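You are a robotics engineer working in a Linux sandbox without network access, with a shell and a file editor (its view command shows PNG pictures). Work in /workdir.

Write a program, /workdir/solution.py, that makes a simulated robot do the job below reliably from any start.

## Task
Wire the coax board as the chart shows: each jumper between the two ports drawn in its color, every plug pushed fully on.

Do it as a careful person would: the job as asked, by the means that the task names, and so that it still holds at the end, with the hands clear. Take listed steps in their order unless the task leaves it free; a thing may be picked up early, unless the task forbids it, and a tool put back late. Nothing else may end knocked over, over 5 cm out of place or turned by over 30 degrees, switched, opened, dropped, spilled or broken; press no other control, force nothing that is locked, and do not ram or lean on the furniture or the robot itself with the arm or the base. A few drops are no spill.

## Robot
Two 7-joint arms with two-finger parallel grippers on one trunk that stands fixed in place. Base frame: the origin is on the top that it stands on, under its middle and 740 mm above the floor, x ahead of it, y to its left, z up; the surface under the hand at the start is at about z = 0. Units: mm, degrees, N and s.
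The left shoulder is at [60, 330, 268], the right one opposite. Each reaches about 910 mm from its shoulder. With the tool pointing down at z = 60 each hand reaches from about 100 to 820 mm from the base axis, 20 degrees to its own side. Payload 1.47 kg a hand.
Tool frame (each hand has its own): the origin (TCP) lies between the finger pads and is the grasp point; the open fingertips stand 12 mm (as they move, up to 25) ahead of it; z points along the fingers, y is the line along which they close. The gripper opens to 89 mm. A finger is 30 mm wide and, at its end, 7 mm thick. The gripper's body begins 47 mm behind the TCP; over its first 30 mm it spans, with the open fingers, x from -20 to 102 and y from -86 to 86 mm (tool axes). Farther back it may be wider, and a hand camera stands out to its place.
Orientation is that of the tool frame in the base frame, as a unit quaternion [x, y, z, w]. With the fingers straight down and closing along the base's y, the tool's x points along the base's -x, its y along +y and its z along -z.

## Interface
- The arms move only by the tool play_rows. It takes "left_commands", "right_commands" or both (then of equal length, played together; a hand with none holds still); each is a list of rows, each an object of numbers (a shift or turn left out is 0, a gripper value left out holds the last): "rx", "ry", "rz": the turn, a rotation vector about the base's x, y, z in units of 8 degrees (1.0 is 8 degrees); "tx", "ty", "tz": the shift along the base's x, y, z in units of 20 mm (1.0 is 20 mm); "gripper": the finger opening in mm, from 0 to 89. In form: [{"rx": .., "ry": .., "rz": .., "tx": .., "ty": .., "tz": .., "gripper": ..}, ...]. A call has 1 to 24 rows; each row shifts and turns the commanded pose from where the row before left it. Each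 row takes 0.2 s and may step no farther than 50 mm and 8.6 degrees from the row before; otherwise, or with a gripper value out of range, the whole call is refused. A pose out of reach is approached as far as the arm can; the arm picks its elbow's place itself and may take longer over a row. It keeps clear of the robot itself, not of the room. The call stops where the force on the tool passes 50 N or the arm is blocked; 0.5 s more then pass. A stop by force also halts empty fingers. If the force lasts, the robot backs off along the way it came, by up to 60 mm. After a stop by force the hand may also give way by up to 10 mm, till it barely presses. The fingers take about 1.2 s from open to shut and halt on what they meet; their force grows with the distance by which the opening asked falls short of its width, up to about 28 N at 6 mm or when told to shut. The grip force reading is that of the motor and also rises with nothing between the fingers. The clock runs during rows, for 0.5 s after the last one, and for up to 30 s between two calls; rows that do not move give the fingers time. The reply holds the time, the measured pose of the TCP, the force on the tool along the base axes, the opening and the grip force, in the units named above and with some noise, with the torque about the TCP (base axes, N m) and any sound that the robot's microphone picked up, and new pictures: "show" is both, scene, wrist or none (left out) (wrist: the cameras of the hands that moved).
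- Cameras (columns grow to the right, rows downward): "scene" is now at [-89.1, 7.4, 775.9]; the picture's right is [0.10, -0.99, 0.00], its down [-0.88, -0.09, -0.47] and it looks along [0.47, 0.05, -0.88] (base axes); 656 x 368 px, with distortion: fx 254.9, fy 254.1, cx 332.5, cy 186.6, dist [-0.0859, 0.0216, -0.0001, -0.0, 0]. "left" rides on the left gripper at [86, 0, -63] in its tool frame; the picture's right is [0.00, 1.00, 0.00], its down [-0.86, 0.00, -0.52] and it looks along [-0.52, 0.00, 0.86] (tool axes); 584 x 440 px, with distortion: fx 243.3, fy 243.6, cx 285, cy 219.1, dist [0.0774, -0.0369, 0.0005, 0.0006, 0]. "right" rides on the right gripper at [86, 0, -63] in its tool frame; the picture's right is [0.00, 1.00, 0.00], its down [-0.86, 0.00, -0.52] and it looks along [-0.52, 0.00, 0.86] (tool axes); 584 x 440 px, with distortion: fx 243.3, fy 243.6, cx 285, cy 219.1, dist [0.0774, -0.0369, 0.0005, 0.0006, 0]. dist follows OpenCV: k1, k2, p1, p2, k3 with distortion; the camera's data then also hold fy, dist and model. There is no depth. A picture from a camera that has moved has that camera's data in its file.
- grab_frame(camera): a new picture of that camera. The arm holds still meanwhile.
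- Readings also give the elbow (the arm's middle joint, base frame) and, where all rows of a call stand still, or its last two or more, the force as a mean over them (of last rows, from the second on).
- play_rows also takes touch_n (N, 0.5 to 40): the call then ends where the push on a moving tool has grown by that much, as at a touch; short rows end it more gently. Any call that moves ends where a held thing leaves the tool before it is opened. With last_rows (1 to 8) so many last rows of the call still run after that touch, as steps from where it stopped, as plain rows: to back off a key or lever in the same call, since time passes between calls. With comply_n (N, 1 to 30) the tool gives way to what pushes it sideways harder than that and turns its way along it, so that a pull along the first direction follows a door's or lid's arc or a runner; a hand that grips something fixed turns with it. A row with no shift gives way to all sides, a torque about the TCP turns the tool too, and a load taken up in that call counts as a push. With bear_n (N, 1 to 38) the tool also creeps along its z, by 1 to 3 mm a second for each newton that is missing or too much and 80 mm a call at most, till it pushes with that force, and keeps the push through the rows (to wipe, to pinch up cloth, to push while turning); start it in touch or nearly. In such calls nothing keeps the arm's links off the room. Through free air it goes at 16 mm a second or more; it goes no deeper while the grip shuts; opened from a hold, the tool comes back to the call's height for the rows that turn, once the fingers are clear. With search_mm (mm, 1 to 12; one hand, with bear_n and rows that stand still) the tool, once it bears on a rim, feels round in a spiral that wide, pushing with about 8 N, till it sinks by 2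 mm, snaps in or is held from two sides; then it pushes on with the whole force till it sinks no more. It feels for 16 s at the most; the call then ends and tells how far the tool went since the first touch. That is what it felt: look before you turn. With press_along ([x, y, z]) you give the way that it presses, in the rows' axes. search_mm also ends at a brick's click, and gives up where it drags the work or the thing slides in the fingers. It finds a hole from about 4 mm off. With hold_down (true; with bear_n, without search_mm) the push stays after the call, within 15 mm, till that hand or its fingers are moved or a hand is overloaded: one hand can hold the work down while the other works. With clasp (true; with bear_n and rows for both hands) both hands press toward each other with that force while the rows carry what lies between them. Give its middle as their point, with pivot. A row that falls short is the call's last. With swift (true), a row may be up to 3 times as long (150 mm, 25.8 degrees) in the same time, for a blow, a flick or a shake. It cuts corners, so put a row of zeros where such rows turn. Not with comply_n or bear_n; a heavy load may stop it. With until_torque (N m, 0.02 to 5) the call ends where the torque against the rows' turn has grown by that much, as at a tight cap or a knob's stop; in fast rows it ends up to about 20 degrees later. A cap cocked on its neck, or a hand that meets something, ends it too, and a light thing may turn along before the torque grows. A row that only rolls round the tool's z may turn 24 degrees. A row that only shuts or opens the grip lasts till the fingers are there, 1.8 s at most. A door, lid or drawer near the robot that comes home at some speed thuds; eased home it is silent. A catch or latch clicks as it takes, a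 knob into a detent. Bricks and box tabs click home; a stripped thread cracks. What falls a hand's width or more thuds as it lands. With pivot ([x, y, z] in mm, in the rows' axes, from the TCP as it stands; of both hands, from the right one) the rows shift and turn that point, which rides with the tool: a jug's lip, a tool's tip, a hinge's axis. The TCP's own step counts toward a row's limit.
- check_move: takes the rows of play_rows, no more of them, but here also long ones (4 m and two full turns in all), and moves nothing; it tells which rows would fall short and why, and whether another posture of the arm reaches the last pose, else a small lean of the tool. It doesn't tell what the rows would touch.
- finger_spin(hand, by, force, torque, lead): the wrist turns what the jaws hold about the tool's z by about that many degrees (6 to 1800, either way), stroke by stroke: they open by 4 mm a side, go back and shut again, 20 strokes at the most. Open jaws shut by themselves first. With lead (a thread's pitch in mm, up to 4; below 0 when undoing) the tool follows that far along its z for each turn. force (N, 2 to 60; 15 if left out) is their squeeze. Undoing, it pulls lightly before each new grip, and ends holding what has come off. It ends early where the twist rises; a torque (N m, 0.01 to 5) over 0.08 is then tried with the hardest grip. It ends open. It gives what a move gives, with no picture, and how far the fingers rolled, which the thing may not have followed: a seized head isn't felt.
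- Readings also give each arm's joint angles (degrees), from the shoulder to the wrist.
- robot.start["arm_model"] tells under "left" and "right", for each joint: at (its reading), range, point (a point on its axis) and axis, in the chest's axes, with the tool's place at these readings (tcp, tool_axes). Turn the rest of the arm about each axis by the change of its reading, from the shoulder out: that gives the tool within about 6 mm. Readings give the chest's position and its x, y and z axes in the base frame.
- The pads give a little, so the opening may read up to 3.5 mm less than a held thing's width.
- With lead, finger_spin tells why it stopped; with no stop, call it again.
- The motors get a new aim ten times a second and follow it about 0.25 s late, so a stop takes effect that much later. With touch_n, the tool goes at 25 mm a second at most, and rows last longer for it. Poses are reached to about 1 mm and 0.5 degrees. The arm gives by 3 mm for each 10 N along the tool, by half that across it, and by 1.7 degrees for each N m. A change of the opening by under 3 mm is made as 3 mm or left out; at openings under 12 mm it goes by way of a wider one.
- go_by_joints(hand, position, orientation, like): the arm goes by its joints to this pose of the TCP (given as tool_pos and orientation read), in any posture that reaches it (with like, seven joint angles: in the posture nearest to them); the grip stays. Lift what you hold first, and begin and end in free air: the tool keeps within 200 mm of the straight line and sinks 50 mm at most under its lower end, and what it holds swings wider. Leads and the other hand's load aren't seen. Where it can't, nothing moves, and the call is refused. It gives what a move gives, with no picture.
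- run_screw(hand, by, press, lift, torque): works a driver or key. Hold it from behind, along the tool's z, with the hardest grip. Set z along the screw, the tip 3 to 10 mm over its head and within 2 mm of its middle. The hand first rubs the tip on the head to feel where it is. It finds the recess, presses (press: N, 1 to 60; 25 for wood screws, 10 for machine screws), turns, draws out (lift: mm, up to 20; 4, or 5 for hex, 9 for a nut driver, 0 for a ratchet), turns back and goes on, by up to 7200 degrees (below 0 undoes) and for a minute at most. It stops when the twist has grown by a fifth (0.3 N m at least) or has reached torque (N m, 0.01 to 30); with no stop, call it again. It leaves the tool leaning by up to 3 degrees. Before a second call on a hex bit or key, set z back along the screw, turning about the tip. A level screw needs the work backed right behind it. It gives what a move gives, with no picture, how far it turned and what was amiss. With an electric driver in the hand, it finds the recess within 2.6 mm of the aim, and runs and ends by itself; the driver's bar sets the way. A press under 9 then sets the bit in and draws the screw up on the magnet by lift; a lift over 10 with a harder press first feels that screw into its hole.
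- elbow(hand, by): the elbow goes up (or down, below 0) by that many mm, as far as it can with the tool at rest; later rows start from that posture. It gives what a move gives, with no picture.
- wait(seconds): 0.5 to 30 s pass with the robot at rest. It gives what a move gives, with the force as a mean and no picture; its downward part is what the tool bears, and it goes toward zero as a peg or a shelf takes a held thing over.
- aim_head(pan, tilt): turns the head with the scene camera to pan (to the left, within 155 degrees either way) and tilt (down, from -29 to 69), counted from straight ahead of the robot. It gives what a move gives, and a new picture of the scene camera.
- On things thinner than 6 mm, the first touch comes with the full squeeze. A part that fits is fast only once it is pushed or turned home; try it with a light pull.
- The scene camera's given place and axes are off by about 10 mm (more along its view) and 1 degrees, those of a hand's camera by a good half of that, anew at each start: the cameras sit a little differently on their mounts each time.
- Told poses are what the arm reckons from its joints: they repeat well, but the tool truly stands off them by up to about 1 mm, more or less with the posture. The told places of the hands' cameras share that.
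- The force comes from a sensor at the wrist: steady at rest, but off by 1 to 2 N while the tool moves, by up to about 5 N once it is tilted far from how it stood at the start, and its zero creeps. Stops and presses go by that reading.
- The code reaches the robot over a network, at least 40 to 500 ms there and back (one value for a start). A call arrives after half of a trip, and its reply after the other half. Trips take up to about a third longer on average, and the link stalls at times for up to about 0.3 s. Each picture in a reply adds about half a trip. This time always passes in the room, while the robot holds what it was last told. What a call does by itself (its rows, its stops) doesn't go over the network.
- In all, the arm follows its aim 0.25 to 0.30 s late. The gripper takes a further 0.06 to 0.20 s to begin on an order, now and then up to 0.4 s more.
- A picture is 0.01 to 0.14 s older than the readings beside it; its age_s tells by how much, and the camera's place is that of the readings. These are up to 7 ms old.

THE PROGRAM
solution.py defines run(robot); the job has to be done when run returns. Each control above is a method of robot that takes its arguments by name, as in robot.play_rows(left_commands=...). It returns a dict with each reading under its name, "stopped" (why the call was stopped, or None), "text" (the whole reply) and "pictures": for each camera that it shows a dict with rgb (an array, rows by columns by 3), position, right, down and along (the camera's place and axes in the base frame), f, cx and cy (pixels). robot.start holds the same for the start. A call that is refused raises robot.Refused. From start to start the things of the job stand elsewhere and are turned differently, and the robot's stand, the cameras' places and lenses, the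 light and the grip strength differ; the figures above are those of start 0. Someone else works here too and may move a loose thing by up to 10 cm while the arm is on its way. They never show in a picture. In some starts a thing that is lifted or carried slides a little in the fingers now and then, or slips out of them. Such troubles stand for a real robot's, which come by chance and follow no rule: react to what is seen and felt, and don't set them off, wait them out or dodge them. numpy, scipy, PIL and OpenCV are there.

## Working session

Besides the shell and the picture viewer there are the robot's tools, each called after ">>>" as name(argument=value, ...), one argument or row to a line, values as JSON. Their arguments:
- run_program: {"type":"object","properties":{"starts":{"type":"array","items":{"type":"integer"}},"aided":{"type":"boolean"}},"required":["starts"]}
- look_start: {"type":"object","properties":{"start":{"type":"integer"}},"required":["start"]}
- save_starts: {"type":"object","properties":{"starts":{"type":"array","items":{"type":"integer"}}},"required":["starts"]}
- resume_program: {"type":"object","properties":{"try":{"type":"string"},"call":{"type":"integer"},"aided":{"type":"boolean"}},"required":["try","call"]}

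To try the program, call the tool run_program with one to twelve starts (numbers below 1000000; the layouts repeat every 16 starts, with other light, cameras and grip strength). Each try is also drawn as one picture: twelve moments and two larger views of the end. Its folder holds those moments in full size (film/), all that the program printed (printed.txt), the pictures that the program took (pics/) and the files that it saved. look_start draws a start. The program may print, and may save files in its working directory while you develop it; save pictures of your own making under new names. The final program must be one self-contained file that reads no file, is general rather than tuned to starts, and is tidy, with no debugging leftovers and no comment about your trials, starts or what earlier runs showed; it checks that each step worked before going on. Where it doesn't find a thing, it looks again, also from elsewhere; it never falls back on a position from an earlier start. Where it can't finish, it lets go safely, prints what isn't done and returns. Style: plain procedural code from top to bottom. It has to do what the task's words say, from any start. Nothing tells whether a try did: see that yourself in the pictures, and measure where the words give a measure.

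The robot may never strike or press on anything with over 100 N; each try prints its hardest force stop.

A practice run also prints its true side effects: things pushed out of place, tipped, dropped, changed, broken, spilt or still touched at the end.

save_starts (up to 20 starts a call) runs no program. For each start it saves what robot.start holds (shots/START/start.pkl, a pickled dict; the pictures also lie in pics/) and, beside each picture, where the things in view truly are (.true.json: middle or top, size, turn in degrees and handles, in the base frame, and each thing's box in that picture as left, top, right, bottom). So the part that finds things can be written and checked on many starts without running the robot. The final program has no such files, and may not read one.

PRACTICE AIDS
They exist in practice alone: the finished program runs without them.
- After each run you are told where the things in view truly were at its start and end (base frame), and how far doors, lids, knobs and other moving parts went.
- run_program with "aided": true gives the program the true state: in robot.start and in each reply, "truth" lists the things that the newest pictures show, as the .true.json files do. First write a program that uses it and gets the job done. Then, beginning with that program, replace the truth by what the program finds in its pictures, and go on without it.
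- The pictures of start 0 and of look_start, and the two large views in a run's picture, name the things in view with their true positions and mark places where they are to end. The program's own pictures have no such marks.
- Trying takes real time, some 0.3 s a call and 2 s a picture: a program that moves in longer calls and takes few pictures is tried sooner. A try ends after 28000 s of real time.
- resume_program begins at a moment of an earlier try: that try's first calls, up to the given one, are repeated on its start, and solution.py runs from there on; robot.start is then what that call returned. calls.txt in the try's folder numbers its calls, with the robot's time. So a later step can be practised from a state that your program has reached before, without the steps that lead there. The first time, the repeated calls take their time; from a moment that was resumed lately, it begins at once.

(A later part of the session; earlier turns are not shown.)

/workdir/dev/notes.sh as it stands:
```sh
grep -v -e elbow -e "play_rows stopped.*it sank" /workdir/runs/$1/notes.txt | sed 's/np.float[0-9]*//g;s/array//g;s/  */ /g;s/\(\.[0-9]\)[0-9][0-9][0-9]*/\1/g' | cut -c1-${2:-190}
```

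```bash
cd /workdir; cat src/a_head.py; cat src/g_pick.py src/h_hand.py
```

```text
"""Wires the coax board as its chart shows.

One hand lifts a jumper by a plug, so that the other plug hangs mouth down. The second hand takes
that plug, the first lets go and takes its own end again in the same way. Both hands then carry
the plugs to their ports and push them on till they snap.

A pose is (x, y, z, yaw, tilt, side) in mm and degrees: yaw is the bearing of the hand camera from
the fingers, tilt leans the wrist toward that bearing, side leans it across.
"""
from contextlib import suppress
from itertools import combinations, permutations, product
from types import SimpleNamespace

import cv2
import numpy as np
from scipy.optimize import least_squares
from scipy.spatial.transform import Rotation

HANDS = ('left', 'right')
OTHER = {'left': 'right', 'right': 'left'}
UP = np.array([0., 0., 1.])
CAMERA = np.array([86., 0., -63.])

# The board in its own frame (x toward the chart, y to the left): the tops of the ports, and the
# devices as x range, y range and brightness.
PORT_NAMES = ('splitter 3', 'splitter 2', 'splitter 1', 'splitter IN', 'amplifier OUT', 'amplifier TEST',
              'amplifier IN', 'PORCH', 'OFFICE', 'BED', 'KITCHEN', 'DEN', 'LINE')
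PORTS = np.array([(-64, y, 50) for y in (-155, -111, -67, -23, 64.3, 109.3, 154.4)]
                 + [(64.4, y, 50) for y in (-152.7, -105.7, -58.4, -11.4, 35.6, 142)])
DEVICES = ((-101, -33, -178, 0, .6), (-103, -29, 37, 178, 0), (26, 96, -180, 59, 1), (27, 96, 100, 179, .5))
DEVICE_TOP = 37

# The chart leans back and draws the board nearly to scale. Its darker fields, as ranges across and up the sheet.
CHART_LEAN = 30
CHART_PORTS = np.c_[.5 - .965 * PORTS[:, 1], 159.5 + .82 * PORTS[:, 0]]
CHART_FIELDS = ((-176, -35, 75, 135), (1, 176, 76, 134), (-58, 175, 182, 239), (-174, -97, 182, 239),
                (-190, 190, 277, 297), (-165, 165, 12, 42))

# Colours as (log red/green, log blue/green) in white light.
TINTS = {'orange': (.6, -.56), 'red': (.9, 0), 'blue': (-.39, .54), 'green': (-.53, -.38), 'white': (0, 0)}

# A plug's radius along its axis, from the mouth: metal sleeve, coloured boot, cone, cable.
SLEEVE = 11.5
PROFILE = ((0, 30, 38, 38.1), (7.4, 7.4, 3.5, 2.25))
SEATED_Z = 40

# Two hands that hold the plugs of one jumper keep within this distance.
TETHER = 260

# For pushing on, a plug is held with the hand tilted so far, and with its mouth at this point of the tool frame.
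HOLD_TILT = 38
HOLD_MOUTH = np.array([15.7, 0, 31.5])
HOLD_AXIS = -np.array([np.sin(np.radians(HOLD_TILT)), 0, np.cos(np.radians(HOLD_TILT))])

bot = SimpleNamespace()


class Trouble(Exception):
    """A step did not work."""


def unit(v):
    v = np.asarray(v, float)
    return v / np.linalg.norm(v, axis=-1, keepdims=True)


def length(v):
    return np.linalg.norm(v, axis=-1)


def bearing(v):
    return np.degrees(np.arctan2(v[1], v[0]))


def toward(degrees):
    angle = np.radians(degrees)
    return np.stack([np.cos(angle), np.sin(angle), 0 * angle], -1)


def about_z(degrees):
    return Rotation.from_euler('z', degrees, degrees=True).as_matrix()


def wrap(degrees):
    return (degrees + 180) % 360 - 180


def on_board(points, board=None):
    """Takes points from the board's frame to the base frame."""
    x, y, yaw = bot.board if board is None else board
    return np.asarray(points, float) @ about_z(yaw).T + [x, y, 0]


def in_board(points):
    return (np.asarray(points, float) - [*bot.board[:2], 0]) @ about_z(bot.board[2])


# ---------------------------------------------------------------- picking a jumper up

def may_lie_at(place):
    """Rules out the robot's own feet, the floor behind them, and the plugs on the board."""
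    taken = [*on_board(PORTS[list(bot.plugged)]), *(arm.points[0] for arm in bot.arms.values())]
    return place[0] > -60 and length(np.array(taken)[:, :2] - place[:2]).min() > 45


def search_table(colour):
    """Looks over the table till a plug of the colour shows; yields its place."""
    spots = [('right', -40, -330), ('left', 0, 330), ('left', 0, 0), ('left', -130, 300), ('right', -120, -230),
             ('left', 140, 330), ('right', 120, -330), ('left', 0, 540), ('right', 0, -480)]
    if bot.side.get(colour) == 'left':
        spots.insert(0, spots.pop(1))
    doubtful = []
    for hand, x, y in spots:
        park(OTHER[hand])
        try:
            view = look_at(hand, on_board([x, y, 0]), (420, 360), range(0, 360, 30), (-15, 0))
        except Trouble:
            continue
        tag('survey ' + colour)
        seen = {name: [plug for plug in lying_plugs(view, name) if may_lie_at(plug.middle)] for name in TINTS}
        for name, plugs in seen.items():
            if plugs and plugs[0].match > .68:
                bot.side[name] = 'left' if in_board(plugs[0].middle)[1] > 0 else 'right'
        doubtful += [plug for plug in seen[colour] if plug.match <= .68]
        yield from (plug.middle for plug in seen[colour] if plug.match > .68)
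    yield from (plug.middle for plug in plainest(doubtful)[:4])


def look_twice(hand, target):
    """Two close pictures of a place, taken a step apart."""
    options = []
    for distance, tilt in ((200, -10), (200, 10), (230, 30), (230, -35), (290, -10)):
        for yaw in range(0, 360, 30):
            pose, step = view_pose(target, distance, yaw, tilt), 40 * toward(yaw + 90)
            options.append((.03 * abs(tilt + 10) + .04 * (distance - 200), [shifted(pose, step), shifted(pose, -step)]))
    second = options[reach(hand, options, 89)][1][1]
    first = look(hand)
    tag('close')
    move(hand, second, speed=40)
    return [first, look(hand)]


def table_grasp(plug, along, yaw, tilt):
    """The pose in which the finger ends straddle a lying plug so far from its mouth, just clear of what it lies on."""
    sine, cosine = np.sin(np.radians(tilt)), np.cos(np.radians(tilt))
    depth = 25 * cosine + 15.5 * abs(sine) - 6
    line = depth * np.array([sine, 0, cosine]) + np.arange(-45, 45)[:, None] * [cosine, 0, -sine]
    between = line[(np.abs(line[:, 0]) < 15.5) & (line[:, 2] < 25)].mean(0)
    return pose_with(between, plug.middle + (along - 19) * plug.axis * [1, 1, 0], (yaw, tilt, 0))


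def finger_room(view, plug, along):
    """How much of the jumpers lies under the fingers at best, and the sideways shift of the hand for that."""
    aside, across = unit(np.cross(plug.axis, UP)), np.arange(-28, 29)
    area = grid(plug.middle + (along - 35) * plug.axis - 28 * aside - 2 * UP, 2 * plug.axis, aside, 17, len(across))
    filled = np.max([np.nan_to_num(sample(view, likeness(view, name), area)) for name in TINTS], 0).mean(0)
    play_mm = int(13.5 - np.interp(along, *PROFILE))
    under, shift = min((filled[np.abs(np.abs(across - shift) - 15.5) < 4].mean() + .01 * abs(shift), shift)
                       for shift in range(-play_mm, play_mm + 1))
    return under, shift * aside


def note_held(hand, plug, ready, along=18):
    """Remembers how a plug sits in a hand, and whether it can be pushed on like that."""
    pose = pose_of(hand)
    flat = axes_of(pose) * [1, 0, 1]
    bot.held[hand] = SimpleNamespace(mouth=(plug.mouth - pose[:3]) @ flat, axis=unit(plug.axis @ flat), along=along, ready=ready, port=None)


def holds(hand, along=None):
    """Whether the fingers stand as far apart as a jumper is thick at the place where they took it."""
    thickness = 2 * np.interp(along or bot.held[hand].along, *PROFILE)
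    return abs(bot.now[hand + '_width'] - thickness + .3) < 3


def pick_at(hand, colour, place):
    """Takes a lying plug of the colour near a place, if need be by its cable. Tells whether that worked."""
    for _ in range(5):
        views = look_twice(hand, place)
        tag('close ' + colour)
        plugs = [plug for plug in plugs_in(views, colour, place, 190)
                 if plug.match > .55 and abs(plug.axis[2]) < .7 and may_lie_at(plug.middle)]
        note('close', colour, [(p.middle, p.axis, round(p.match, 2), round(p.fit, 2)) for p in plugs])
        if not plugs:
            return False
        options, choices = [], []
        for plug, along in product(plugs, (18, 60)):
            misses = sum(length(plug.mouth + along * plug.axis - missed) < 10 for missed in bot.missed)
            cost = 50 * finger_room(views[1], plug, along)[0] + .02 * length(plug.middle - place) + 16 * misses + 28 * (along > 18)
            for yaw in (bearing(plug.axis), bearing(-plug.axis)):
                for tilt in (0, 20, -20, 35, -35, 48, -48):
                    grasp = table_grasp(plug, along, yaw, tilt)
                    options.append((cost + .08 * abs(tilt), [backed(grasp, 75), grasp, backed(grasp, 50)]))
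                    choices.append((plug, along, yaw, tilt))
        plug, along, yaw, tilt = choices[reach(hand, options, 24)]
        view = look(hand)
        tag('pregrasp')
        again = fit_plug([view], [likeness(view, colour)], plug, holds=((UP, 0, 3), (UP, 30, 3)))
        note('pregrasp', along, yaw, tilt, again.middle - plug.middle, again.match, again.fit, finger_room(view, again, along))
        place = plug.middle
        bot.missed.append(plug.mouth + along * plug.axis)
        if again.match < .4 or length(again.middle - place) > 5:
            continue
        grasp = shifted(table_grasp(again, along, yaw, tilt), finger_room(view, again, along)[1])
        move(hand, backed(grasp, 20))
        play({hand: rows_through(hand, [backed(grasp, back) for back in (15, 10, 6, 3, 0)])}, touch_n=10)
        short = pose_of(hand)[2] - grasp[2]
        if bot.now['stopped']:
            move(hand, backed(pose_of(hand), 1))
        if short < 3.5:
            grip(hand, 0)
            note('picked', short, bot.now[hand + '_width'], bot.now[hand + '_finger_force'])
            if holds(hand, along):
                note_held(hand, again, False, along)
                return True
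            grip(hand, 26)
        move(hand, backed(grasp, 75))
    return False


def pick_up(colour):
    """Gets one plug of a lying jumper into a hand."""
    for place in search_table(colour):
        for hand in sorted(HANDS, key=lambda hand: length(place - bot.arms[hand].points[0])):
            try:
                park(OTHER[hand])
                if pick_at(hand, colour, place):
                    return
                break
            except Trouble:
                note('pick', hand, _tb.format_exc()[-60:])
                withdraw(hand)
    raise Trouble('the jumper was not found or could not be taken')


# ---------------------------------------------------------------- from hand to hand

def free_spot():
    """A place over bare table between the arms, where a plug can hang with room for a hand."""
    spots = on_board(grid(np.array([-100, -500, 45]), (10, 0, 0), (0, 10, 0), 25, 22).reshape(-1, 3))
    clear = room_gaps(spots, 0)
    left, right = (length(spots[:, :2] - bot.arms[hand].points[0, :2]) for hand in HANDS)
    best = np.argmax(.6 * clear.clip(0, 160) + room_gaps(spots + 135 * UP, 0).clip(0, 200) - (left - 540).clip(0) - (325 - right).clip(0) - .1 * left)
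    spot = np.r_[spots[best, :2], 70 + (150 - clear[best]).clip(0) / 2]
    return spot + min(bot.attempt, 3) * bot.random.uniform((-15, -15, 0), (15, 15, 10))


def own_side(hand):
    """The bearing from the free spot on which a hand keeps out of the other's way."""
    return 80 if hand == 'left' else -80


def hang_offset(hand, angles):
    """Where the free plug hangs from the tool's origin, when a hand holds the other end."""
    axes, held = axes_of([0, 0, 0, *angles]), bot.held[hand]
    axis = axes @ held.axis
    outward = unit(axes[:, 0] * [1, 1, 0]) * np.sign(held.axis[0])
    return axes @ held.mouth + held.along * axis + (96 - 36 * abs(axis[2])) * outward - (356 - 71 * axis[2] - held.along) * UP


def holder_poses(hand, spot):
    """Costs and poses from which the free plug hangs at the spot, with the holding hand leaning to its own side."""
    flipped = bot.held[hand].axis[0] > 0
    for tilt in (25, 8):
        for turn in (0, -25, 25, -50, 50):
            angles = own_side(hand) + turn + 180 * flipped, -tilt if flipped else tilt, 0
            yield .06 * abs(turn) + .1 * (25 - tilt), np.r_[spot - hang_offset(hand, angles), angles]


def carry_to_spot(hand, spot):
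    """Lifts the jumper clear of everything and lets it hang over the spot."""
    now, options = pose_of(hand), []
    for cost, goal in holder_poses(hand, spot):
        for radius in (0, 260, 340):
            first, middle, last = round_base(hand, (now, goal), 470, radius)
            options.append((cost, [backed(now, 50), np.r_[first[:2], max(now[2], 200), now[3], now[4] / 2, 0],
                                   np.r_[first, now[3], 0, 0], np.r_[middle, now[3], 0, 0], np.r_[last, goal[3:]], goal]))
    travel(plan({hand: options}, hanging=(3, 5), free=(1, 2, 3), either_way=True)[1], 32)
    raise_elbow(hand)


def hang_views(hand, target, used):
    """Two pictures of a hanging plug, from the hand's own side and with the bare table behind it."""
    holder, options = OTHER[hand], []
    feet = np.array([arm.links[0][:, :3] for arm in bot.arms.values()]).reshape(-1, 3)
    for turn in range(-60, 61, 15):
        for arc, tilt in ((30, 30), (-30, 30), (20, 30), (-20, 30), (25, 15), (-25, 15)):
            yaws = own_side(hand) + turn + arc * np.linspace(-1, 1, 5)
            sights = target - (toward(yaws[[0, -1]]) + .5 * UP)[:, None] * np.linspace(0, 2 * target[2], 12)[:, None]
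            behind = np.minimum(room_gaps(sights, 0), ball_gaps(sights, 0, feet, np.array(70))).min(1)
            cost = (turn / 40) ** 2 - .1 * abs(arc) + 3 * (behind < 22).sum() + sum(6 * np.exp(-abs(yaws[2] - yaw) / 20) for yaw in used)
            options.append((cost, [view_pose(target, 240, yaw, tilt, tilt - 19) for yaw in (*yaws, own_side(hand))]))
    top = pose_of(holder)[:3]
    bot.loose = [(*(target + (top - target) * [k ** 3, k ** 3, k]), 18) for k in np.arange(0, .9, .08)]
    try:
        poses = options[reach(hand, options, 89)][1]
    finally:
        bot.loose = []
    bot.now = bot.robot.wait(seconds=2.5)
    if not holds(holder):
        raise Trouble('the jumper slipped from the hand')
    first = look(hand)
    tag('hang1')
    move(hand, *poses[1:5], speed=40)
    return [first, look(hand)], poses[2][3]


def hold_pose(plug, yaw):
    """The pose in which a hand holds an upright plug for pushing it on."""
    lean = Rotation.align_vectors([plug.axis], [UP])[0].as_matrix()
    axes = lean @ axes_of([0, 0, 0, yaw, HOLD_TILT, 0])
    return pose_from(plug.mouth - axes @ HOLD_MOUTH, axes)


def near_hanging(hand, plug, cable):
    """Brings the open hand near a hanging plug, from a side on which the cable is not in its way."""
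    yaws, balls, options = own_side(hand) + np.arange(-105, 106, 15), hand_balls(46)[8:], []
    for yaw in yaws:
        grasp, now = hold_pose(plug, yaw), pose_of(hand)
        gap = ball_gaps((cable - grasp[:3]) @ axes_of(grasp), 0, balls[:, :3], balls[:, 3]).min()
        halfway = view_pose(plug.middle, 230, now[3] + wrap(yaw - now[3]) / 2, 30, 6)
        beside_holder = max(0, 85 - abs(wrap(yaw - bearing(pose_of(OTHER[hand])[:3] - plug.middle))))
        options.append((((yaw - own_side(hand)) / 45) ** 2 + 8 * np.exp(-gap / 6) + .6 * beside_holder,
                        [halfway, shifted(grasp, 55 * toward(yaw) + 25 * UP), grasp, shifted(grasp, 40 * UP)]))
    index, corners = plan({hand: options}, 46, free=(0,))
    note('near', yaws[index[hand]], options[index[hand]][0])
    travel({hand: corners[hand][:3]}, 35, 46)
    return yaws[index[hand]]


def take_hanging(hand, colour):
    """Takes the plug that hangs from the other hand."""
    holder = OTHER[hand]
    target, used = pose_of(holder)[:3] + hang_offset(holder, pose_of(holder)[3:]), []
    for count in range(6):
        views, yaw = hang_views(hand, target, used)
        tag('hang2')
        used.append(yaw)
        likes = [likeness(view, colour) for view in views]
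        plugs = [plug for plug in plugs_in(views, colour, target, 150) if plug.axis[2] > 0]
        plugs.sort(key=lambda plug: plug.middle[2] < 25)
        note('hang', hand, target, pose_of(holder), [(p.middle, p.axis, round(p.match, 2), round(p.fit, 2)) for p in plugs])
        if not plugs:
            continue
        plug = plugs[0]
        if plug.mouth[2] < 18:
            move(holder, shifted(pose_of(holder), 30 * UP), speed=10)
            target = target + 30 * UP
            continue
        far, target = length(plug.middle - target) > 70, plug.middle
        if far:
            continue
        yaw = near_hanging(hand, plug, cable_above(views, likes, plug))
        view = look(hand)
        tag('hang3')
        again = fit_plug(views + [view], likes + [likeness(view, colour)], plug)
        note('hang3', again.middle - plug.middle, again.axis, again.match, again.fit)
        if again.fit < (.71 - .03 * count) * plug.fit or length(again.middle - plug.middle) > 2:
            continue
        grasp = hold_pose(again, yaw)
        move(hand, shifted(grasp, 25 * toward(yaw)), grasp, speed=12)
        grip(hand, 0)
        note('took', bot.now[hand + '_width'], bot.now[hand + '_finger_force'])
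        if holds(hand, 18):
            note_held(hand, again, True)
            look(hand); tag('held ' + colour)
            return
        grip(hand, 46)
        move(hand, shifted(grasp, 55 * toward(yaw) + 25 * UP))
    raise Trouble('the hanging plug could not be taken')


def let_hang(hand, spot):
    """The other hand rises, this one sinks and lets go: its plug then hangs over the spot."""
    keeper, flipped = OTHER[hand], bot.held[hand].axis[0] > 0
    risen = shifted(pose_of(keeper), 50 * UP * (pose_of(keeper)[2] < 200))
    options = {hand: [], keeper: [(cost, [risen, np.r_[spot + 90 * toward(top[3]) + 170 * UP, top[3:]], top, top])
                                  for cost, top in holder_poses(keeper, spot)]}
    for turn, tilt in ((0, 30), (-30, 30), (30, 30), (0, 15), (-45, 15), (45, 15)):
        away = own_side(hand) + turn
        angles = away + 180 * flipped, -tilt if flipped else tilt, 0
        end = np.r_[spot + 55 * toward(away) + 55 * UP, angles]
        options[hand].append((0, [pose_of(hand), np.r_[spot + 105 * toward(away) + 180 * UP, angles], end, shifted(end, 70 * toward(away))]))
    corners = plan(options, free=(0, 1))[1]
    travel({name: poses[:4] for name, poses in corners.items()}, 30)
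    if not holds(keeper):
        raise Trouble('the plug slipped from the hand')
    grip(hand, 60)
    bot.held[hand] = None
    move(hand, corners[hand][4], speed=20)
    raise_elbow(keeper)


def level_hands(spot):
    """Both hands, each with its plug, come to one height over the spot."""
    options = {}
    for hand in HANDS:
        now = pose_of(hand)
        risen = shifted(now, 50 * UP * (now[2] < 200))
        clear = np.r_[now[:2], 275, now[3], now[4] / 2, 0] if length(now[:2] - spot[:2]) > 150 else risen
        options[hand] = [(.03 * abs(turn) + .05 * (HOLD_TILT - tilt),
                          [risen, clear, np.r_[spot[:2] + 85 * toward(own_side(hand) + turn)[:2], 275, own_side(hand) + turn, tilt, 0]])
                         for turn in (0, -25, 25, -50, 50) for tilt in (HOLD_TILT, 20)]
    travel(plan(options, free=(1, 2))[1], 30)
    for hand in HANDS:
        raise_elbow(hand)


def lay_down(spot):
    """Lays the jumper that the hands hold on the table."""
    if all(bot.held.values()):
        let_hang('left', spot)
        park('left')
    for hand in HANDS:
        if bot.held[hand]:
            carry_to_spot(hand, spot)
            yaw = pose_of(hand)[3]
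            lows = [np.r_[spot[:2] + 110 * toward(way)[:2], 48, yaw + turn, 0, 0] for way in range(0, 360, 30) for turn in (0, -45, 45)]
            travel(plan({hand: [(0, [shifted(low, 120 * UP), low]) for low in lows]}, 28, free=(0,))[1], 20)
            withdraw(hand)
```

```bash
cd /workdir; ls runs/025_start90; cat runs/025_start90/printed.txt | head -30; cat dev/tail.py; sh dev/notes.sh 025_start96 230 | grep -E "home|push |TROUBLE" | cut -c1-210
```

```text
calls.txt
film
film.png
log.pkl
notes.txt
pics
printed.txt
solution.py
blue jumper: the right hand fell short
blue jumper: the right hand fell short
All jumpers are wired as the chart shows.


# ---- development harness
import pickle as _pk, time as _tm, traceback as _tb
np.set_printoptions(precision=2, suppress=True, linewidth=200)
LOG = dict(pics=[], notes=[], truth={}, calls=0, replies=[])
trace = []
def note(*a):
    s = '[%d %.0fs] ' % (LOG['calls'], bot.now['time_s']) + ' '.join(str(x) for x in a)
    LOG['notes'].append(s); open('notes.txt', 'a').write(s + '\n')
def tag(s): LOG['pics'][-1]['tag'] = s
class _Spy:
    def __init__(self, robot): self._r = robot; self.start = robot.start; self.Refused = robot.Refused
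    def __getattr__(self, name):
        f = getattr(self._r, name)
        def g(**k):
            r = f(**k); LOG['calls'] += 1
            LOG['replies'].append((LOG['calls'], name, {a: b for a, b in k.items() if 'commands' not in a}, {a: b for a, b in r.items() if a != 'pictures'}))
            if r.get('stopped') or r.get('heard'): note(name, 'stopped:', r.get('stopped'), 'heard:', r.get('heard'))
            for c, p in (r.get('pictures') or {}).items():
                LOG['pics'].append(dict(p, cam=c, call=LOG['calls'], truth=r.get('truth'), tag='', now={a: b for a, b in bot.now.items() if a not in ('pictures', 'text', 'truth')},
                                        state={a: _pk.loads(_pk.dumps(getattr(bot, a, None))) for a in ('fix', 'board', 'boards', 'chart', 'plugged', 'wiring', 'white', 'held')}))
            for t in r.get('truth') or []: LOG['truth'][(t['name'], tuple(np.round(np.array(t['centre']) / 5)))] = t
            return r
        return g
_run = run
def run(robot):
    t = _tm.process_time()
    try: _run(_Spy(robot))
    except Exception: note(_tb.format_exc()); print('EXC', _tb.format_exc()[-300:])
    finally:
        LOG['start'] = {a: b for a, b in robot.start.items()}
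        note('cpu', round(_tm.process_time() - t)); _pk.dump(LOG, open('log.pkl', 'wb'))
[77 218s] push left 5 [399.82 256.1 42.57] [77.9 42.04 -3.88] 14.5 None [-0.5, -0.8, 1.5]
[79 220s] home left True 42:3/9 41:4/14
[83 233s] push right 5 [338.45 193.24 42.08] [-63.51 39.88 2.08] 14.5 None [0.0, 0.0, 0.5]
[86 237s] home right True 42:3/6 42:5/11 41:4/13
[135 374s] TROUBLE red jumper the hands are in each other's way ['go_on', 'wire', 'carry_to_ports', 'plan']
[145 412s] push left 5 [306.85 162.42 45.54] [-159.73 36.9 1.07] 14.7 None [-0.4, 0.5, 0.8]
[148 416s] home left True 45:3/9 45:3/15 42:3/16
[152 436s] push right 5 [369.94 44.43 43.18] [-93.57 43.13 1.12] 13.7 None [0.4, -0.3, 0.7]
[156 441s] home right True 43:3/8 43:6/15 43:6/21 39:1/15
[218 631s] push left 5 [403.25 78.03 44.32] [51.08 38.06 -0.6 ] 14.7 None [-1.5, -3.1, 15.5]
[220 634s] home left True 44:3/19 40:2/16
[224 645s] push right 5 [245.06 100.18 44.69] [-64.83 36.73 -0.69] 14.5 None [-0.2, -1.0, 0.2]
[229 652s] home right True 45:4/8 45:4/14 44:6/20 41:2/17 39:3/21
[288 817s] push left 5 [275.94 131.41 45.51] [51.77 36.98 1.28] 14.7 None [-0.7, 0.4, 2.1]
[292 822s] home left True 46:4/10 45:5/18 45:5/23 40:1/19
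[296 839s] push right 5 [469.85 143.14 42.83] [-79.12 39.82 0.49] 14.1 None [-0.3, -0.6, 1.1]
[300 844s] home right True 43:3/5 43:6/10 42:3/13 40:3/13
[363 1031s] push left 5 [463.48 318.95 44.19] [80.14 37.61 0.24] 14.1 None [-2.6, -2.2, 9.2]
[365 1034s] home left True 44:4/15 42:2/15
[369 1055s] push right 5 [544.43 219.85 42.39] [-92.89 38.43 1.31] 14.1 None [2.4, 13.5, 5.7]
[371 1057s] home right True 42:6/10 40:4/12
```

```bash
cd /workdir; cat src/f_survey.py src/c_see.py src/d_plug.py
```

```text
# ---------------------------------------------------------------- getting to know the room

def park(hand):
    """Takes a hand out of the way, high up on its own side."""
    base = bot.arms[hand].points[0] * [1, 1, 0]
    headings = (60, 75, 45) if hand == 'left' else (-20, -45, 20)
    places = [base + about_z(heading) @ [330, 0, 420] for heading in headings]
    if length(pose_of(hand)[:3] - places).min() > 15:
        reach(hand, [(cost, [np.r_[place, bearing(place - base) + turn, 0, 0]])
                     for place, cost in zip(places, (0, 0, 15)) for turn in (-100, -50, 0, 50, 100)])
    raise_elbow(hand)


def withdraw(hand):
    """Opens a hand and, if it is low, draws it back and up gently. Where a cable holds it, it sinks and slips out level."""
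    bot.held[hand] = None
    if bot.now[hand + '_width'] < 25:
        grip(hand, 28)
    now = pose_of(hand)
    if now[2] > 230:
        return
    ways = [(cost, now, backed(now, back)) for cost, back in ((0, 70), (8, 40), (16, 15))]
    for turn in (0, 180, 90, -90, 0):
        options = [(cost + lower / 8, [low, out, np.r_[out[:2], max(250 - lower, out[2] + 10), out[3:]]])
                   for cost, low, out in ways for lower in (0, 60)]
        corners = plan({hand: options}, free=(2,))[1]
        try:
            return travel(corners, 20, touch_n=8)
        except Trouble:
            now = pose_of(hand)
            note('HOOKED', hand, now, bot.now[hand + '_contact_force'])
            low = np.r_[now[:2], min(now[2], 140), now[3:]]
            ways = [(cost, low, shifted(low, step * toward(now[3] + turn))) for cost, step in ((0, 80), (15, 45), (30, 0))]
    raise Trouble('the ' + hand + ' hand is caught')


def find_board():
    """Places the board to within a few mm, from a picture that a hand takes from over it."""
    score, rough = max((match_board(view_of(p)) for p in bot.now['pictures'].values()), key=lambda match: match[0])
    for hand in HANDS:
        move(hand, np.r_[pose_of(hand)[:2], 420, pose_of(hand)[3:]], speed=45)
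    park('left')
    for target in ([rough[:2]] if score > .6 else []) + [(350, 150), (300, 300), (350, 0)]:
        for distance in (400, 480):
            try:
                score, board = match_board(look_at('right', np.r_[target, 30], (distance,), range(0, 360, 20), (-20, -5)))
            except Trouble:
                continue
            note('board', score, rough, board); tag('board')
            if score > .85:
                bot.board = board
                return
    raise Trouble('the board is not to be seen')


def find_chart():
    """Places the chart. Returns the two ports of each colour, and the picture that shows them."""
    from_head = match_chart(view_of(bot.robot.start['pictures']['scene']))[1]
    aim = np.r_[on_board([180, 0, 0])[:2], bot.board[2]]
    for distance, turn, tilt in ((350, 0, 25), (350, 0, 25), (300, 0, 30), (330, 25, 15), (330, -25, 15), (430, 0, 10)):
        foot, axes = chart_frame(aim)
        yaws = bearing(axes[:, 2]) + turn + np.array([0, -12, 12])
        try:
            view = look_at('right', foot + 170 * axes[:, 1], (distance, distance - 40), yaws, (tilt, tilt - 15))
        except Trouble:
            aim = from_head
            continue
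        score, chart = match_chart(view)
        wiring = read_chart(view, chart)
        note('chart', score, chart, wiring)
        if wiring:
            bot.chart = chart
            return wiring, view.picture
        aim = chart if score > .3 else from_head
    raise Trouble('the chart cannot be read')


def calibrate(hand):
    """Finds how a hand's camera sits on its mount, and where this hand has the ports."""
    pictures, yaws = [], []
    for count, (aside, distance, tilt) in enumerate(((100, 180, -5), (0, 175, 15), (-100, 175, 5), (-80, 160, -20),
                                                     (90, 150, -20), (-100, 150, -10), (0, 200, 0))):
        free = [yaw for yaw in range(0, 360, 15) if all(abs(wrap(yaw - used)) > 75 for used in yaws[-2:])]
        try:
            view = look_at(hand, on_board([0, aside, 50]), (distance, distance + 30), free, (tilt, tilt + 15))
        except Trouble:
            continue
        pictures.append(view.picture)
        yaws.append(pose_of(hand)[3])
        if len(pictures) >= 3:
            values, agreeing = fit_camera(pictures, np.r_[bot.board, np.zeros(6)])
            if (agreeing >= 4).sum() >= 3:
                bot.board, bot.boards[hand], bot.fix[hand] = values[:3], values[:3], values[3:]
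                bot.white[hand] = white_of([view_of(picture, values[3:]) for picture in pictures])
                return
    raise Trouble('the ports are not to be seen')


# ---------------------------------------------------------------- pictures

def view_of(picture, fix=np.zeros(6)):
    """A picture with its camera's place and axes, corrected by a shift and a turn on the mount."""
    u, _, v = np.linalg.svd(np.column_stack([picture['right'], picture['down'], picture['along']]))
    return SimpleNamespace(picture=picture, rgb=picture['rgb'], f=picture['f'], place=picture['position'] + u @ v @ fix[:3],
                           axes=u @ v @ Rotation.from_rotvec(fix[3:]).as_matrix())


def look(hand):
    view = view_of(bot.robot.grab_frame(camera=hand)['pictures'][hand], bot.fix[hand])
    view.white = bot.white[hand]
    return view


def project(view, points):
    seen, lens = (np.asarray(points, float) - view.place) @ view.axes, view.picture
    x, y = (seen[..., k] / np.maximum(seen[..., 2], 1e-3) for k in (0, 1))
    k1, k2, p1, p2, k3 = lens['dist']
    s = np.minimum(x * x + y * y, 3)
    gain = 1 + s * (k1 + s * (k2 + s * k3))
    return np.stack([lens['f'] * (x * gain + 2 * p1 * x * y + p2 * (s + 2 * x * x)) + lens['cx'],
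                     lens['fy'] * (y * gain + p1 * (s + 2 * y * y) + 2 * p2 * x * y) + lens['cy']], -1)


def rays(view, pixels):
    lens = view.picture
    matrix = np.array([[lens['f'], 0, lens['cx']], [0, lens['fy'], lens['cy']], [0, 0, 1.]])
    flat = cv2.undistortPoints(np.reshape(pixels, (-1, 1, 2)).astype(float), matrix, np.array(lens['dist'], float))
    return unit(np.c_[flat[:, 0], np.ones(len(flat))] @ view.axes.T)


def sample(view, image, points, how=cv2.INTER_LINEAR):
    """The image's values at a grid of points in the room; not a number outside the picture."""
    pixels = project(view, points).clip(-9, 9999).astype(np.float32)
    return cv2.remap(image, pixels[..., 0], pixels[..., 1], how, borderValue=(np.nan,) * 4)


def grid(origin, down, across, rows, columns):
    return origin + np.arange(rows)[:, None, None] * np.asarray(down) + np.arange(columns)[:, None] * np.asarray(across)


def blurred(image, sigma):
    return cv2.GaussianBlur(np.asarray(image, np.float32), (0, 0), sigma)


def peak(scores):
    return np.unravel_index(scores.argmax(), scores.shape)


def view_pose(target, distance, yaw, tilt, above=8):
    """The pose from which the hand camera shows a target so many degrees above the picture's middle."""
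    angle = np.radians(31 - above)
    return pose_with(CAMERA + distance * np.array([-np.sin(angle), 0, np.cos(angle)]), target, (yaw, tilt, 0))


def look_at(hand, target, distances, yaws, tilts):
    """Takes a picture of a place from the handiest of these distances and angles; the first ones are liked best."""
    reach(hand, [(.01 * abs(distance - distances[0]) + .03 * abs(tilt - tilts[0]), [view_pose(target, distance, yaw, tilt)])
                 for distance in distances for yaw in yaws for tilt in tilts], 89)
    return look(hand)


# ---------------------------------------------------------------- the board and the chart

def match_board(view):
    """How well and where the pattern of the four devices shows in a picture."""
    x, y = np.meshgrid(np.arange(-116, 117, 4), np.arange(-196, 197, 4), indexing='ij')
    neutral, bright = np.zeros((2, *x.shape), np.float32)
    for x0, x1, y0, y1, brightness in DEVICES:
        inside = (x > x0) & (x < x1) & (y > y0) & (y < y1)
        neutral[inside], bright[inside] = 1, brightness - .55
    logs = np.log(blurred(view.rgb, 1) + 8)
    features, best = np.dstack([logs[..., 2] - logs[..., 0], logs.mean(2)]), (-9, None)
    for yaw in np.arange(-75, 76, 2.5):
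        axes = about_z(yaw)
        corner = [350, 150, DEVICE_TOP] - axes @ [500, 600, 0]
        top = sample(view, features, grid(corner, 4 * axes[:, 0], 4 * axes[:, 1], 250, 300))
        shown = np.isfinite(top[..., :1])
        top = np.where(shown, top, np.median(features[::8, ::8], (0, 1)))
        score = (cv2.matchTemplate(top[..., 0], neutral, cv2.TM_CCOEFF_NORMED)
                 + cv2.matchTemplate(top[..., 1], bright, cv2.TM_CCOEFF_NORMED) / 2)
        score[cv2.matchTemplate(shown.astype(np.float32), np.ones_like(bright), cv2.TM_CCORR) < .7 * bright.size] = -1
        i, j = peak(score)
        if score[i, j] > best[0]:
            best = score[i, j], np.r_[(corner + axes @ [4 * i + 116, 4 * j + 196, 0])[:2], yaw]
    return best


def port_pixel(view, top, search):
    """The pixel of the dark dot on a bare port that is within so many mm of where it is expected."""
    step, sight = .25, top - view.place
    if sight[2] > -.45 * length(sight) or length(sight) > 300:
        return None
    n = int((search + 8) / step)
    area = grid(top - [n * step, n * step, 0], (step, 0, 0), (0, step, 0), 2 * n + 1, 2 * n + 1)
    patch = sample(view, view.rgb.astype(np.float32), area, cv2.INTER_CUBIC).clip(0)
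    if not np.isfinite(patch).all():
        return None
    near = grid(np.array([-8, -8]), (step, 0), (0, step), 65, 65)
    foot = 9 * sight[:2] / sight[2]
    along = (near @ foot / (foot @ foot + 1e-9)).clip(0, 1)
    blur = .7 * length(sight) / view.f / step
    brass = blurred((length(near - along[..., None] * foot) < 4.75) & (length(near) > 3.4), blur)
    score = cv2.matchTemplate(np.log((patch[..., 0] + 8) / (patch[..., 2] + 8)), brass, cv2.TM_CCOEFF_NORMED)
    i, j = peak(score)
    light, middle = patch[..., 0] + patch[..., 1], np.s_[i + 26:i + 39, j + 26:j + 39]
    dot = (blurred(light, 1.3 * blur + 2) - blurred(light, 2))[middle] / light[middle].mean()
    a, b = peak(dot)
    if score[i, j] < .55 or dot[a, b] < .006 or {a, b} & {0, 12}:
        return None
    fine = [(low - high) / (2 * (low - 2 * mid + high)) for low, mid, high in (dot[a - 1:a + 2, b], dot[a, b - 1:b + 2])]
    return project(view, area[i + 26 + a, j + 26 + b] + step * np.r_[fine, 0])


def fit_camera(pictures, guess):
    """The board's place and the camera's offset on its mount, from the ports in some pictures."""
    def errors(values):
        views = [view_of(picture, values[3:]) for picture in pictures]
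        tops = on_board(PORTS, values[:3])
        return np.array([project(views[k], tops[port]) - pixel for k, port, pixel in dots]).reshape(-1, 2)

    for search in (16, 5, 3):
        dots = [(k, port, port_pixel(view_of(picture, guess[3:]), top, search))
                for k, picture in enumerate(pictures) for port, top in enumerate(on_board(PORTS, guess[:3]))]
        dots = [dot for dot in dots if dot[2] is not None]
        guess = least_squares(lambda values: np.r_[errors(values).ravel(), values[3:6] / 30, values[6:] / .04], guess,
                              loss='soft_l1', f_scale=.5, x_scale='jac', max_nfev=40).x
    agreeing = [dot[0] for dot, error in zip(dots, length(errors(guess))) if error < .8]
    return guess, np.bincount(np.array(agreeing, int), minlength=len(pictures))


def white_of(views):
    """The tint that the white top of the room outlets has in a camera."""
    top = on_board(grid(np.array([32, -170, DEVICE_TOP]), (4, 0, 0), (0, 4, 0), 15, 55))
    seen = np.concatenate([sample(view, view.rgb.astype(np.float32), top).reshape(-1, 3) for view in views])
    return np.median(tint_of(seen[seen.sum(1) > np.nanmedian(seen.sum(1))]), 0)


def chart_frame(chart):
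    """The middle of the sheet's lower edge, and its axes: to the right, up, and out of its face."""
    lean = np.radians(CHART_LEAN)
    sheet = np.array([[0, np.sin(lean), -np.cos(lean)], [-1, 0, 0], [0, np.cos(lean), np.sin(lean)]])
    return np.array([*chart[:2], 0]), about_z(chart[2]) @ sheet


def sheet_picture(view, chart, image, step, half_width=210):
    """The chart seen from straight ahead; its rows run upward from its lower edge."""
    foot, axes = chart_frame(chart)
    return sample(view, image, grid(foot - half_width * axes[:, 0], step * axes[:, 1], step * axes[:, 0],
                                    int(304 / step) + 1, int(2 * half_width / step) + 1))


def match_chart(view):
    """How well and where the chart's fields show in a picture."""
    grey = np.log(blurred(view.rgb.mean(2), 1) + 8)
    up, across = np.meshgrid(np.arange(0, 305, 4), np.arange(-200, 201, 4), indexing='ij')
    pattern = np.ones(up.shape, np.float32)
    for left, right, low, high in CHART_FIELDS:
        pattern -= np.clip(np.minimum.reduce([across - left, right - across, up - low, high - up]) / 4 + .5, 0, 1)
    pattern = pattern - blurred(pattern, 8)

    def tried(middle, yaw, half_width):
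        sheet = sheet_picture(view, (*middle[:2], yaw), grey, 4, half_width)
        shown = np.nan_to_num(sheet) > np.percentile(np.nan_to_num(sheet), 85) - 1.3
        sheet = np.where(shown, sheet, 0)
        detail = blurred(sheet, 1) / (blurred(shown, 1) + 1e-3) - blurred(sheet, 8) / (blurred(shown, 8) + 1e-3)
        score = cv2.matchTemplate(np.where(shown, detail.clip(-.15, .15), 0), pattern, cv2.TM_CCOEFF_NORMED)[0]
        return score.max(), *(middle[:2] - about_z(yaw)[:2, 1] * (4 * score.argmax() + 200 - half_width)), yaw

    best = max(tried(on_board([ahead, 0, 0]), bot.board[2] + turn, 520)
               for ahead in range(120, 360, 10) for turn in range(-28, 29, 4))
    for _ in range(2):
        best = max(tried(best[1:3] + about_z(best[3])[:2, :2] @ [ahead, aside], best[3] + turn, 212)
                   for ahead in range(-6, 7, 2) for aside in (0, 2) for turn in (-2, -1, 0, 1, 2))
    return best[0], np.array(best[1:])


def tint_of(rgb):
    logs = np.log(np.asarray(rgb, np.float32) + 4)
    return np.stack([logs[..., 0] - logs[..., 1], logs[..., 2] - logs[..., 1]], -1)


def read_chart(view, chart):
    """The two ports of each colour, or None where the reading makes no sense."""
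    sheet = np.log(np.nan_to_num(sheet_picture(view, chart, view.rgb.astype(np.float32), 1)) + 4)
    distance = length(grid(np.array([-15, -15]), (1, 0), (0, 1), 31, 31))
    dot, ring = distance < 6, (distance > 11) & (distance < 15)
    contrast = length(cv2.filter2D(sheet, -1, dot / dot.sum() - ring / ring.sum()))
    layouts = [np.round((CHART_PORTS - [0, 160]) * scale + [210 + across, 160 + up]).astype(int)
               for scale in np.arange(.94, 1.07, .01) for across in range(-9, 10) for up in range(-7, 8)]
    marked = {}
    for port, (across, up) in enumerate(max(layouts, key=lambda layout: contrast[layout[:, 1], layout[:, 0]].sum())):
        patch = sheet[up - 15:up + 16, across - 15:across + 16]
        change = np.median(patch[distance < 4.5], 0) - np.median(patch[ring], 0)
        tint = change[[0, 2]] - change[1]
        if length(tint) > .25:
            colour = max((name for name in TINTS if name != 'white'), key=lambda name: unit(TINTS[name]) @ tint)
            marked.setdefault(colour, []).append(port)
        elif change.mean() > .1:
            marked.setdefault('white', []).append(port)
    return marked if len(marked) == len(TINTS) and all(len(ports) == 2 for ports in marked.values()) else None


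# ---------------------------------------------------------------- plugs

def likeness(view, colour):
    """How much each pixel looks like a jumper of that colour, from 0 to 1."""
    rgb = blurred(view.rgb, .6)
    tint, light = tint_of(rgb) - view.white, rgb.mean(2)
    if colour == 'white':
        wood = length(tint - (.17, -.25)) < .12
        usual = np.median(light[wood]) if wood.any() else np.median(light)
        neutral = ((.27 - length(tint)) / .12).clip(0, 1) * ((light / usual - .4) / .25).clip(0, 1)
        brightest = cv2.dilate(blurred(light * neutral, 1.5), np.ones((15, 15)))
        like = neutral * ((light / (brightest + 1) - .55) / .25).clip(0, 1)
    else:
        tint, wanted = tint - (.08, -.12), np.subtract(TINTS[colour], (.08, -.12))
        turn = np.abs(wrap(np.degrees(np.arctan2(tint[..., 1], tint[..., 0])) - bearing(wanted)))
        least, fan = {'orange': (.3, 27), 'red': (.2, 29)}.get(colour, (.15, 50))
        like = (((length(tint) - least) / (.75 * length(wanted) - least)).clip(0, 1) * ((fan - turn) / 10).clip(0, 1)
                * (rgb.max(2) / 25).clip(0, 1))
    return like.astype(np.float32)


def blobs(view, like, distance):
    """The lines of sight to patches that have the size of a plug's boot at that distance."""
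    size = 4.5 * view.f / distance
    response = blurred(like, size) - blurred(like, 2.5 * size)
    tops = (response == cv2.dilate(response, np.ones((2 * int(size) + 3,) * 2))) & (response > .16)
    pixels = np.argwhere(tops)[np.argsort(-response[tops])][:40, ::-1]
    return rays(view, pixels) if len(pixels) else np.zeros((0, 3))


def plug_match(view, like, mouths, axes):
    """How well plugs with these mouths and axes (from mouth to cable) fit the picture."""
    groups = ([(s, w) for s in (14.5, 18, 23, 28) for w in (-5, 0, 5)] + [(32, -3), (32, 3), (35, 0)],
              [(s, 0) for s in (40, 43, 46, 49, 52)],
              [(s, w) for s in (13, 18, 23, 28) for w in (-10.5, 10.5)] + [(35, -8), (35, 8)],
              [(s, w) for s in (41, 43, 47, 52) for w in (-5.5, 5.5)],
              [(s, w) for s in (-3, 3, 7) for w in (-5.5, 5.5)])
    across = unit(np.cross(axes, mouths - view.place))
    boot, cable, beside, behind, ahead = (
        np.nan_to_num(sample(view, like, mouths[:, None] + s * axes[:, None] + w * across[:, None])).mean(1)
        for s, w in (np.array(group, float).T[..., None] for group in groups))
    return .7 * boot + .3 * cable - .7 * beside - .6 * behind - .35 * ahead


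def outline(view, plug):
    """Points on a plug's outline as a camera sees it, with their outward normals and weights."""
    sight = unit(view.place - plug.mouth - 20 * plug.axis)
    facing = unit(sight - sight @ plug.axis * plug.axis)
    across = np.cross(plug.axis, facing)
    s = np.tile(np.r_[13.5:29:1.5, 32:37:1.5, 41:49:1.5], 2)[:, None]
    side = np.repeat([-1, 1], len(s) // 2)[:, None]
    slope = np.where((s > 30) & (s < 38), -.49, 0)
    lift = (slope * (plug.axis @ sight) / (facing @ sight)).clip(-.9, .9)
    outward = side * np.sqrt(1 - lift ** 2) * across + lift * facing
    angle = np.radians(np.arange(40, 141, 12.5))[:, None]
    rim = np.cos(angle) * across + np.sin(angle) * facing
    rim_normal = np.cross(np.cross(plug.axis, rim), sight)
    points = plug.mouth + np.r_[s * plug.axis + np.interp(s, *PROFILE) * outward, SLEEVE * plug.axis + 7.4 * rim]
    normals = np.r_[outward - slope * plug.axis, -rim_normal * np.sign(rim_normal @ plug.axis)[:, None]]
    lines = unit(points - view.place)
    return points, unit(normals - lines * (normals * lines).sum(1)[:, None]), np.r_[np.where(s[:, 0] > 38, .5, 1), np.ones(len(rim))]


def edges(view, like, points, normals, search):
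    """How far out along each normal the plug's edge is, and how plainly it shows."""
    steps = np.arange(-search - .5, search + .6, .25)
    line = points[:, None] + steps[:, None] * normals[:, None]
    inside = np.nan_to_num(sample(view, like, line, cv2.INTER_CUBIC))
    plain = (inside[:, :len(steps) // 2].max(1) - inside[:, len(steps) // 2:].min(1)).clip(0, 1)
    if search < 2:
        rgb = np.nan_to_num(sample(view, view.rgb.astype(np.float32), line, cv2.INTER_CUBIC))
        inside = (rgb * (rgb[:, :3].mean(1) - rgb[:, -3:].mean(1))[:, None]).sum(2)
    fall = (inside[:, :-4] - inside[:, 4:]).clip(0)
    fall = (fall - .7 * fall.max(1, keepdims=True)).clip(0) + 1e-9
    return fall @ steps[2:-2] / fall.sum(1), plain


def fit_plug(views, likes, guess, holds=(), searches=(3.5, 2.5, 1.75, 1.75, 1.75)):
    """Moves a plug till its outline lies on the edges in the pictures.

    holds are (direction, place along the axis, weight): the plug is to stay there as guessed.
    """
    plug = SimpleNamespace(mouth=guess.mouth, axis=guess.axis)
    for search in searches:
        rows, offsets, weights = [], [], []
        for k, (view, like) in enumerate(zip(views, likes)):
            points, normals, weight = outline(view, plug)
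            offset, plain = edges(view, like, points, normals, search)
            fatter = np.outer(np.ones(len(points)), np.arange(len(views)) == k)
            rows.append(np.c_[normals, np.cross(points - plug.mouth, normals), fatter])
            offsets.append(offset)
            weights.append(weight * plain)
        rows, offsets, weights = map(np.concatenate, (rows, offsets, weights))
        prior, wanted = list(np.diag([.01] * 3 + [.3] * 3 + [.7] * len(views))), [0] * (6 + len(views))
        for direction, s, weight in holds:
            prior.append(weight * np.r_[direction, np.cross(s * plug.axis, direction), np.zeros(len(views))])
            wanted.append(weight * (guess.mouth + s * guess.axis - plug.mouth - s * plug.axis) @ direction)
        errors = offsets
        for spread_mm in (2, .8, .4, .3):
            trust = weights / np.hypot(1, errors / spread_mm)
            change = np.linalg.lstsq(np.r_[rows * trust[:, None], prior], np.r_[offsets * trust, wanted], rcond=None)[0]
            errors = offsets - rows @ change
        plug.mouth, plug.axis = plug.mouth + change[:3], unit(plug.axis + np.cross(change[3:6], plug.axis))
    plug.middle = plug.mouth + 19 * plug.axis
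    plug.fit = np.mean((weights > .15) & (np.abs(errors) < .6))
    plug.match = min(plug_match(view, like, plug.mouth[None], plug.axis[None])[0] for view, like in zip(views, likes))
    return plug


def best_guess(views, likes, middle, axes):
    """The plug, among these axes, that best explains a blob."""
    mouths = (middle - np.arange(12, 29, 2)[:, None, None] * axes).reshape(-1, 3)
    axes = np.tile(axes, (9, 1))
    match = np.mean([plug_match(view, like, mouths, axes) for view, like in zip(views, likes)], 0)
    return SimpleNamespace(mouth=mouths[match.argmax()], axis=axes[match.argmax()], match=match.max())


def plainest(plugs):
    """The plugs that fit well, the plainest first, and each only once."""
    kept = []
    for plug in sorted(plugs, key=lambda plug: -plug.match - plug.fit):
        if plug.match > .35 and plug.fit > .6 and all(length(plug.middle - other.middle) > 12 for other in kept):
            kept.append(plug)
    return kept


def behind_chart(view, place):
    foot, axes = chart_frame(bot.chart)
    eye, point = (view.place - foot) @ axes, (place - foot) @ axes
    across, up, _ = eye + (point - eye) * eye[2] / (eye[2] - point[2])
    return eye[2] * point[2] < 0 and abs(across) < 215 and -5 < up < 315


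def lying_plugs(view, colour):
    """The plugs of a colour that one picture shows, taken to lie on the table; the plainest first."""
    like, found = likeness(view, colour), []
    flat = np.array([about_z(yaw)[0] for yaw in range(0, 360, 10)])
    for line in blobs(view, like, view.place[2] * 1.15):
        middle = view.place + line * (7.4 - view.place[2]) / min(line[2], -1e-3)
        if line[2] > -.45 or behind_chart(view, middle):
            continue
        guess = best_guess([view], [like], middle, flat)
        if guess.match > .25:
            found.append(fit_plug([view], [like], guess, holds=((UP, 0, 9), (UP, 30, 9))))
    return plainest(found)


def plugs_in(views, colour, near, within):
    """The plugs of a colour that two or more pictures show about a place; the plainest first."""
    likes, found = [likeness(view, colour) for view in views], []
    first, second = (blobs(views[k], likes[k], length(near - views[k].place)) for k in (0, -1))
    k = np.arange(300) + .5
    axes = np.c_[np.sin(np.arccos(1 - k / 150))[:, None] * np.c_[np.cos(2.4 * k), np.sin(2.4 * k)], 1 - k / 150]
    for a in first:
        for b in second:
            s, t = np.linalg.lstsq(np.c_[a, -b], views[-1].place - views[0].place, rcond=None)[0]
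            ends = views[0].place + s * a, views[-1].place + t * b
            if min(s, t) > 60 and length(ends[0] - ends[1]) < 7 and length(ends[0] - near) < within:
                guess = best_guess(views, likes, (ends[0] + ends[1]) / 2, axes)
                if guess.match > .25:
                    found.append(fit_plug(views, likes, guess))
    return plainest(found)


def cable_above(views, likes, plug):
    """Points along the cable that rises from a hanging plug; beyond the pictures it is taken to straighten."""
    points, way = [plug.mouth + 42 * plug.axis], plug.axis
    for _ in range(14):
        ahead = points[-1] + 12 * way
        area = grid(ahead - [8, 8, 0], (.5, 0, 0), (0, .5, 0), 33, 33)
        score = blurred(np.nan_to_num(np.prod([sample(view, like, area) for view, like in zip(views, likes)], 0)), 3)
        best = peak(score * (1 - length(area - ahead) / 25))
        way = unit(unit(area[best] - points[-1]) + .5 * way) if score[best] > .1 else unit(way + .25 * UP)
        points.append(area[best] if score[best] > .1 else ahead)
    return np.array(points)
```

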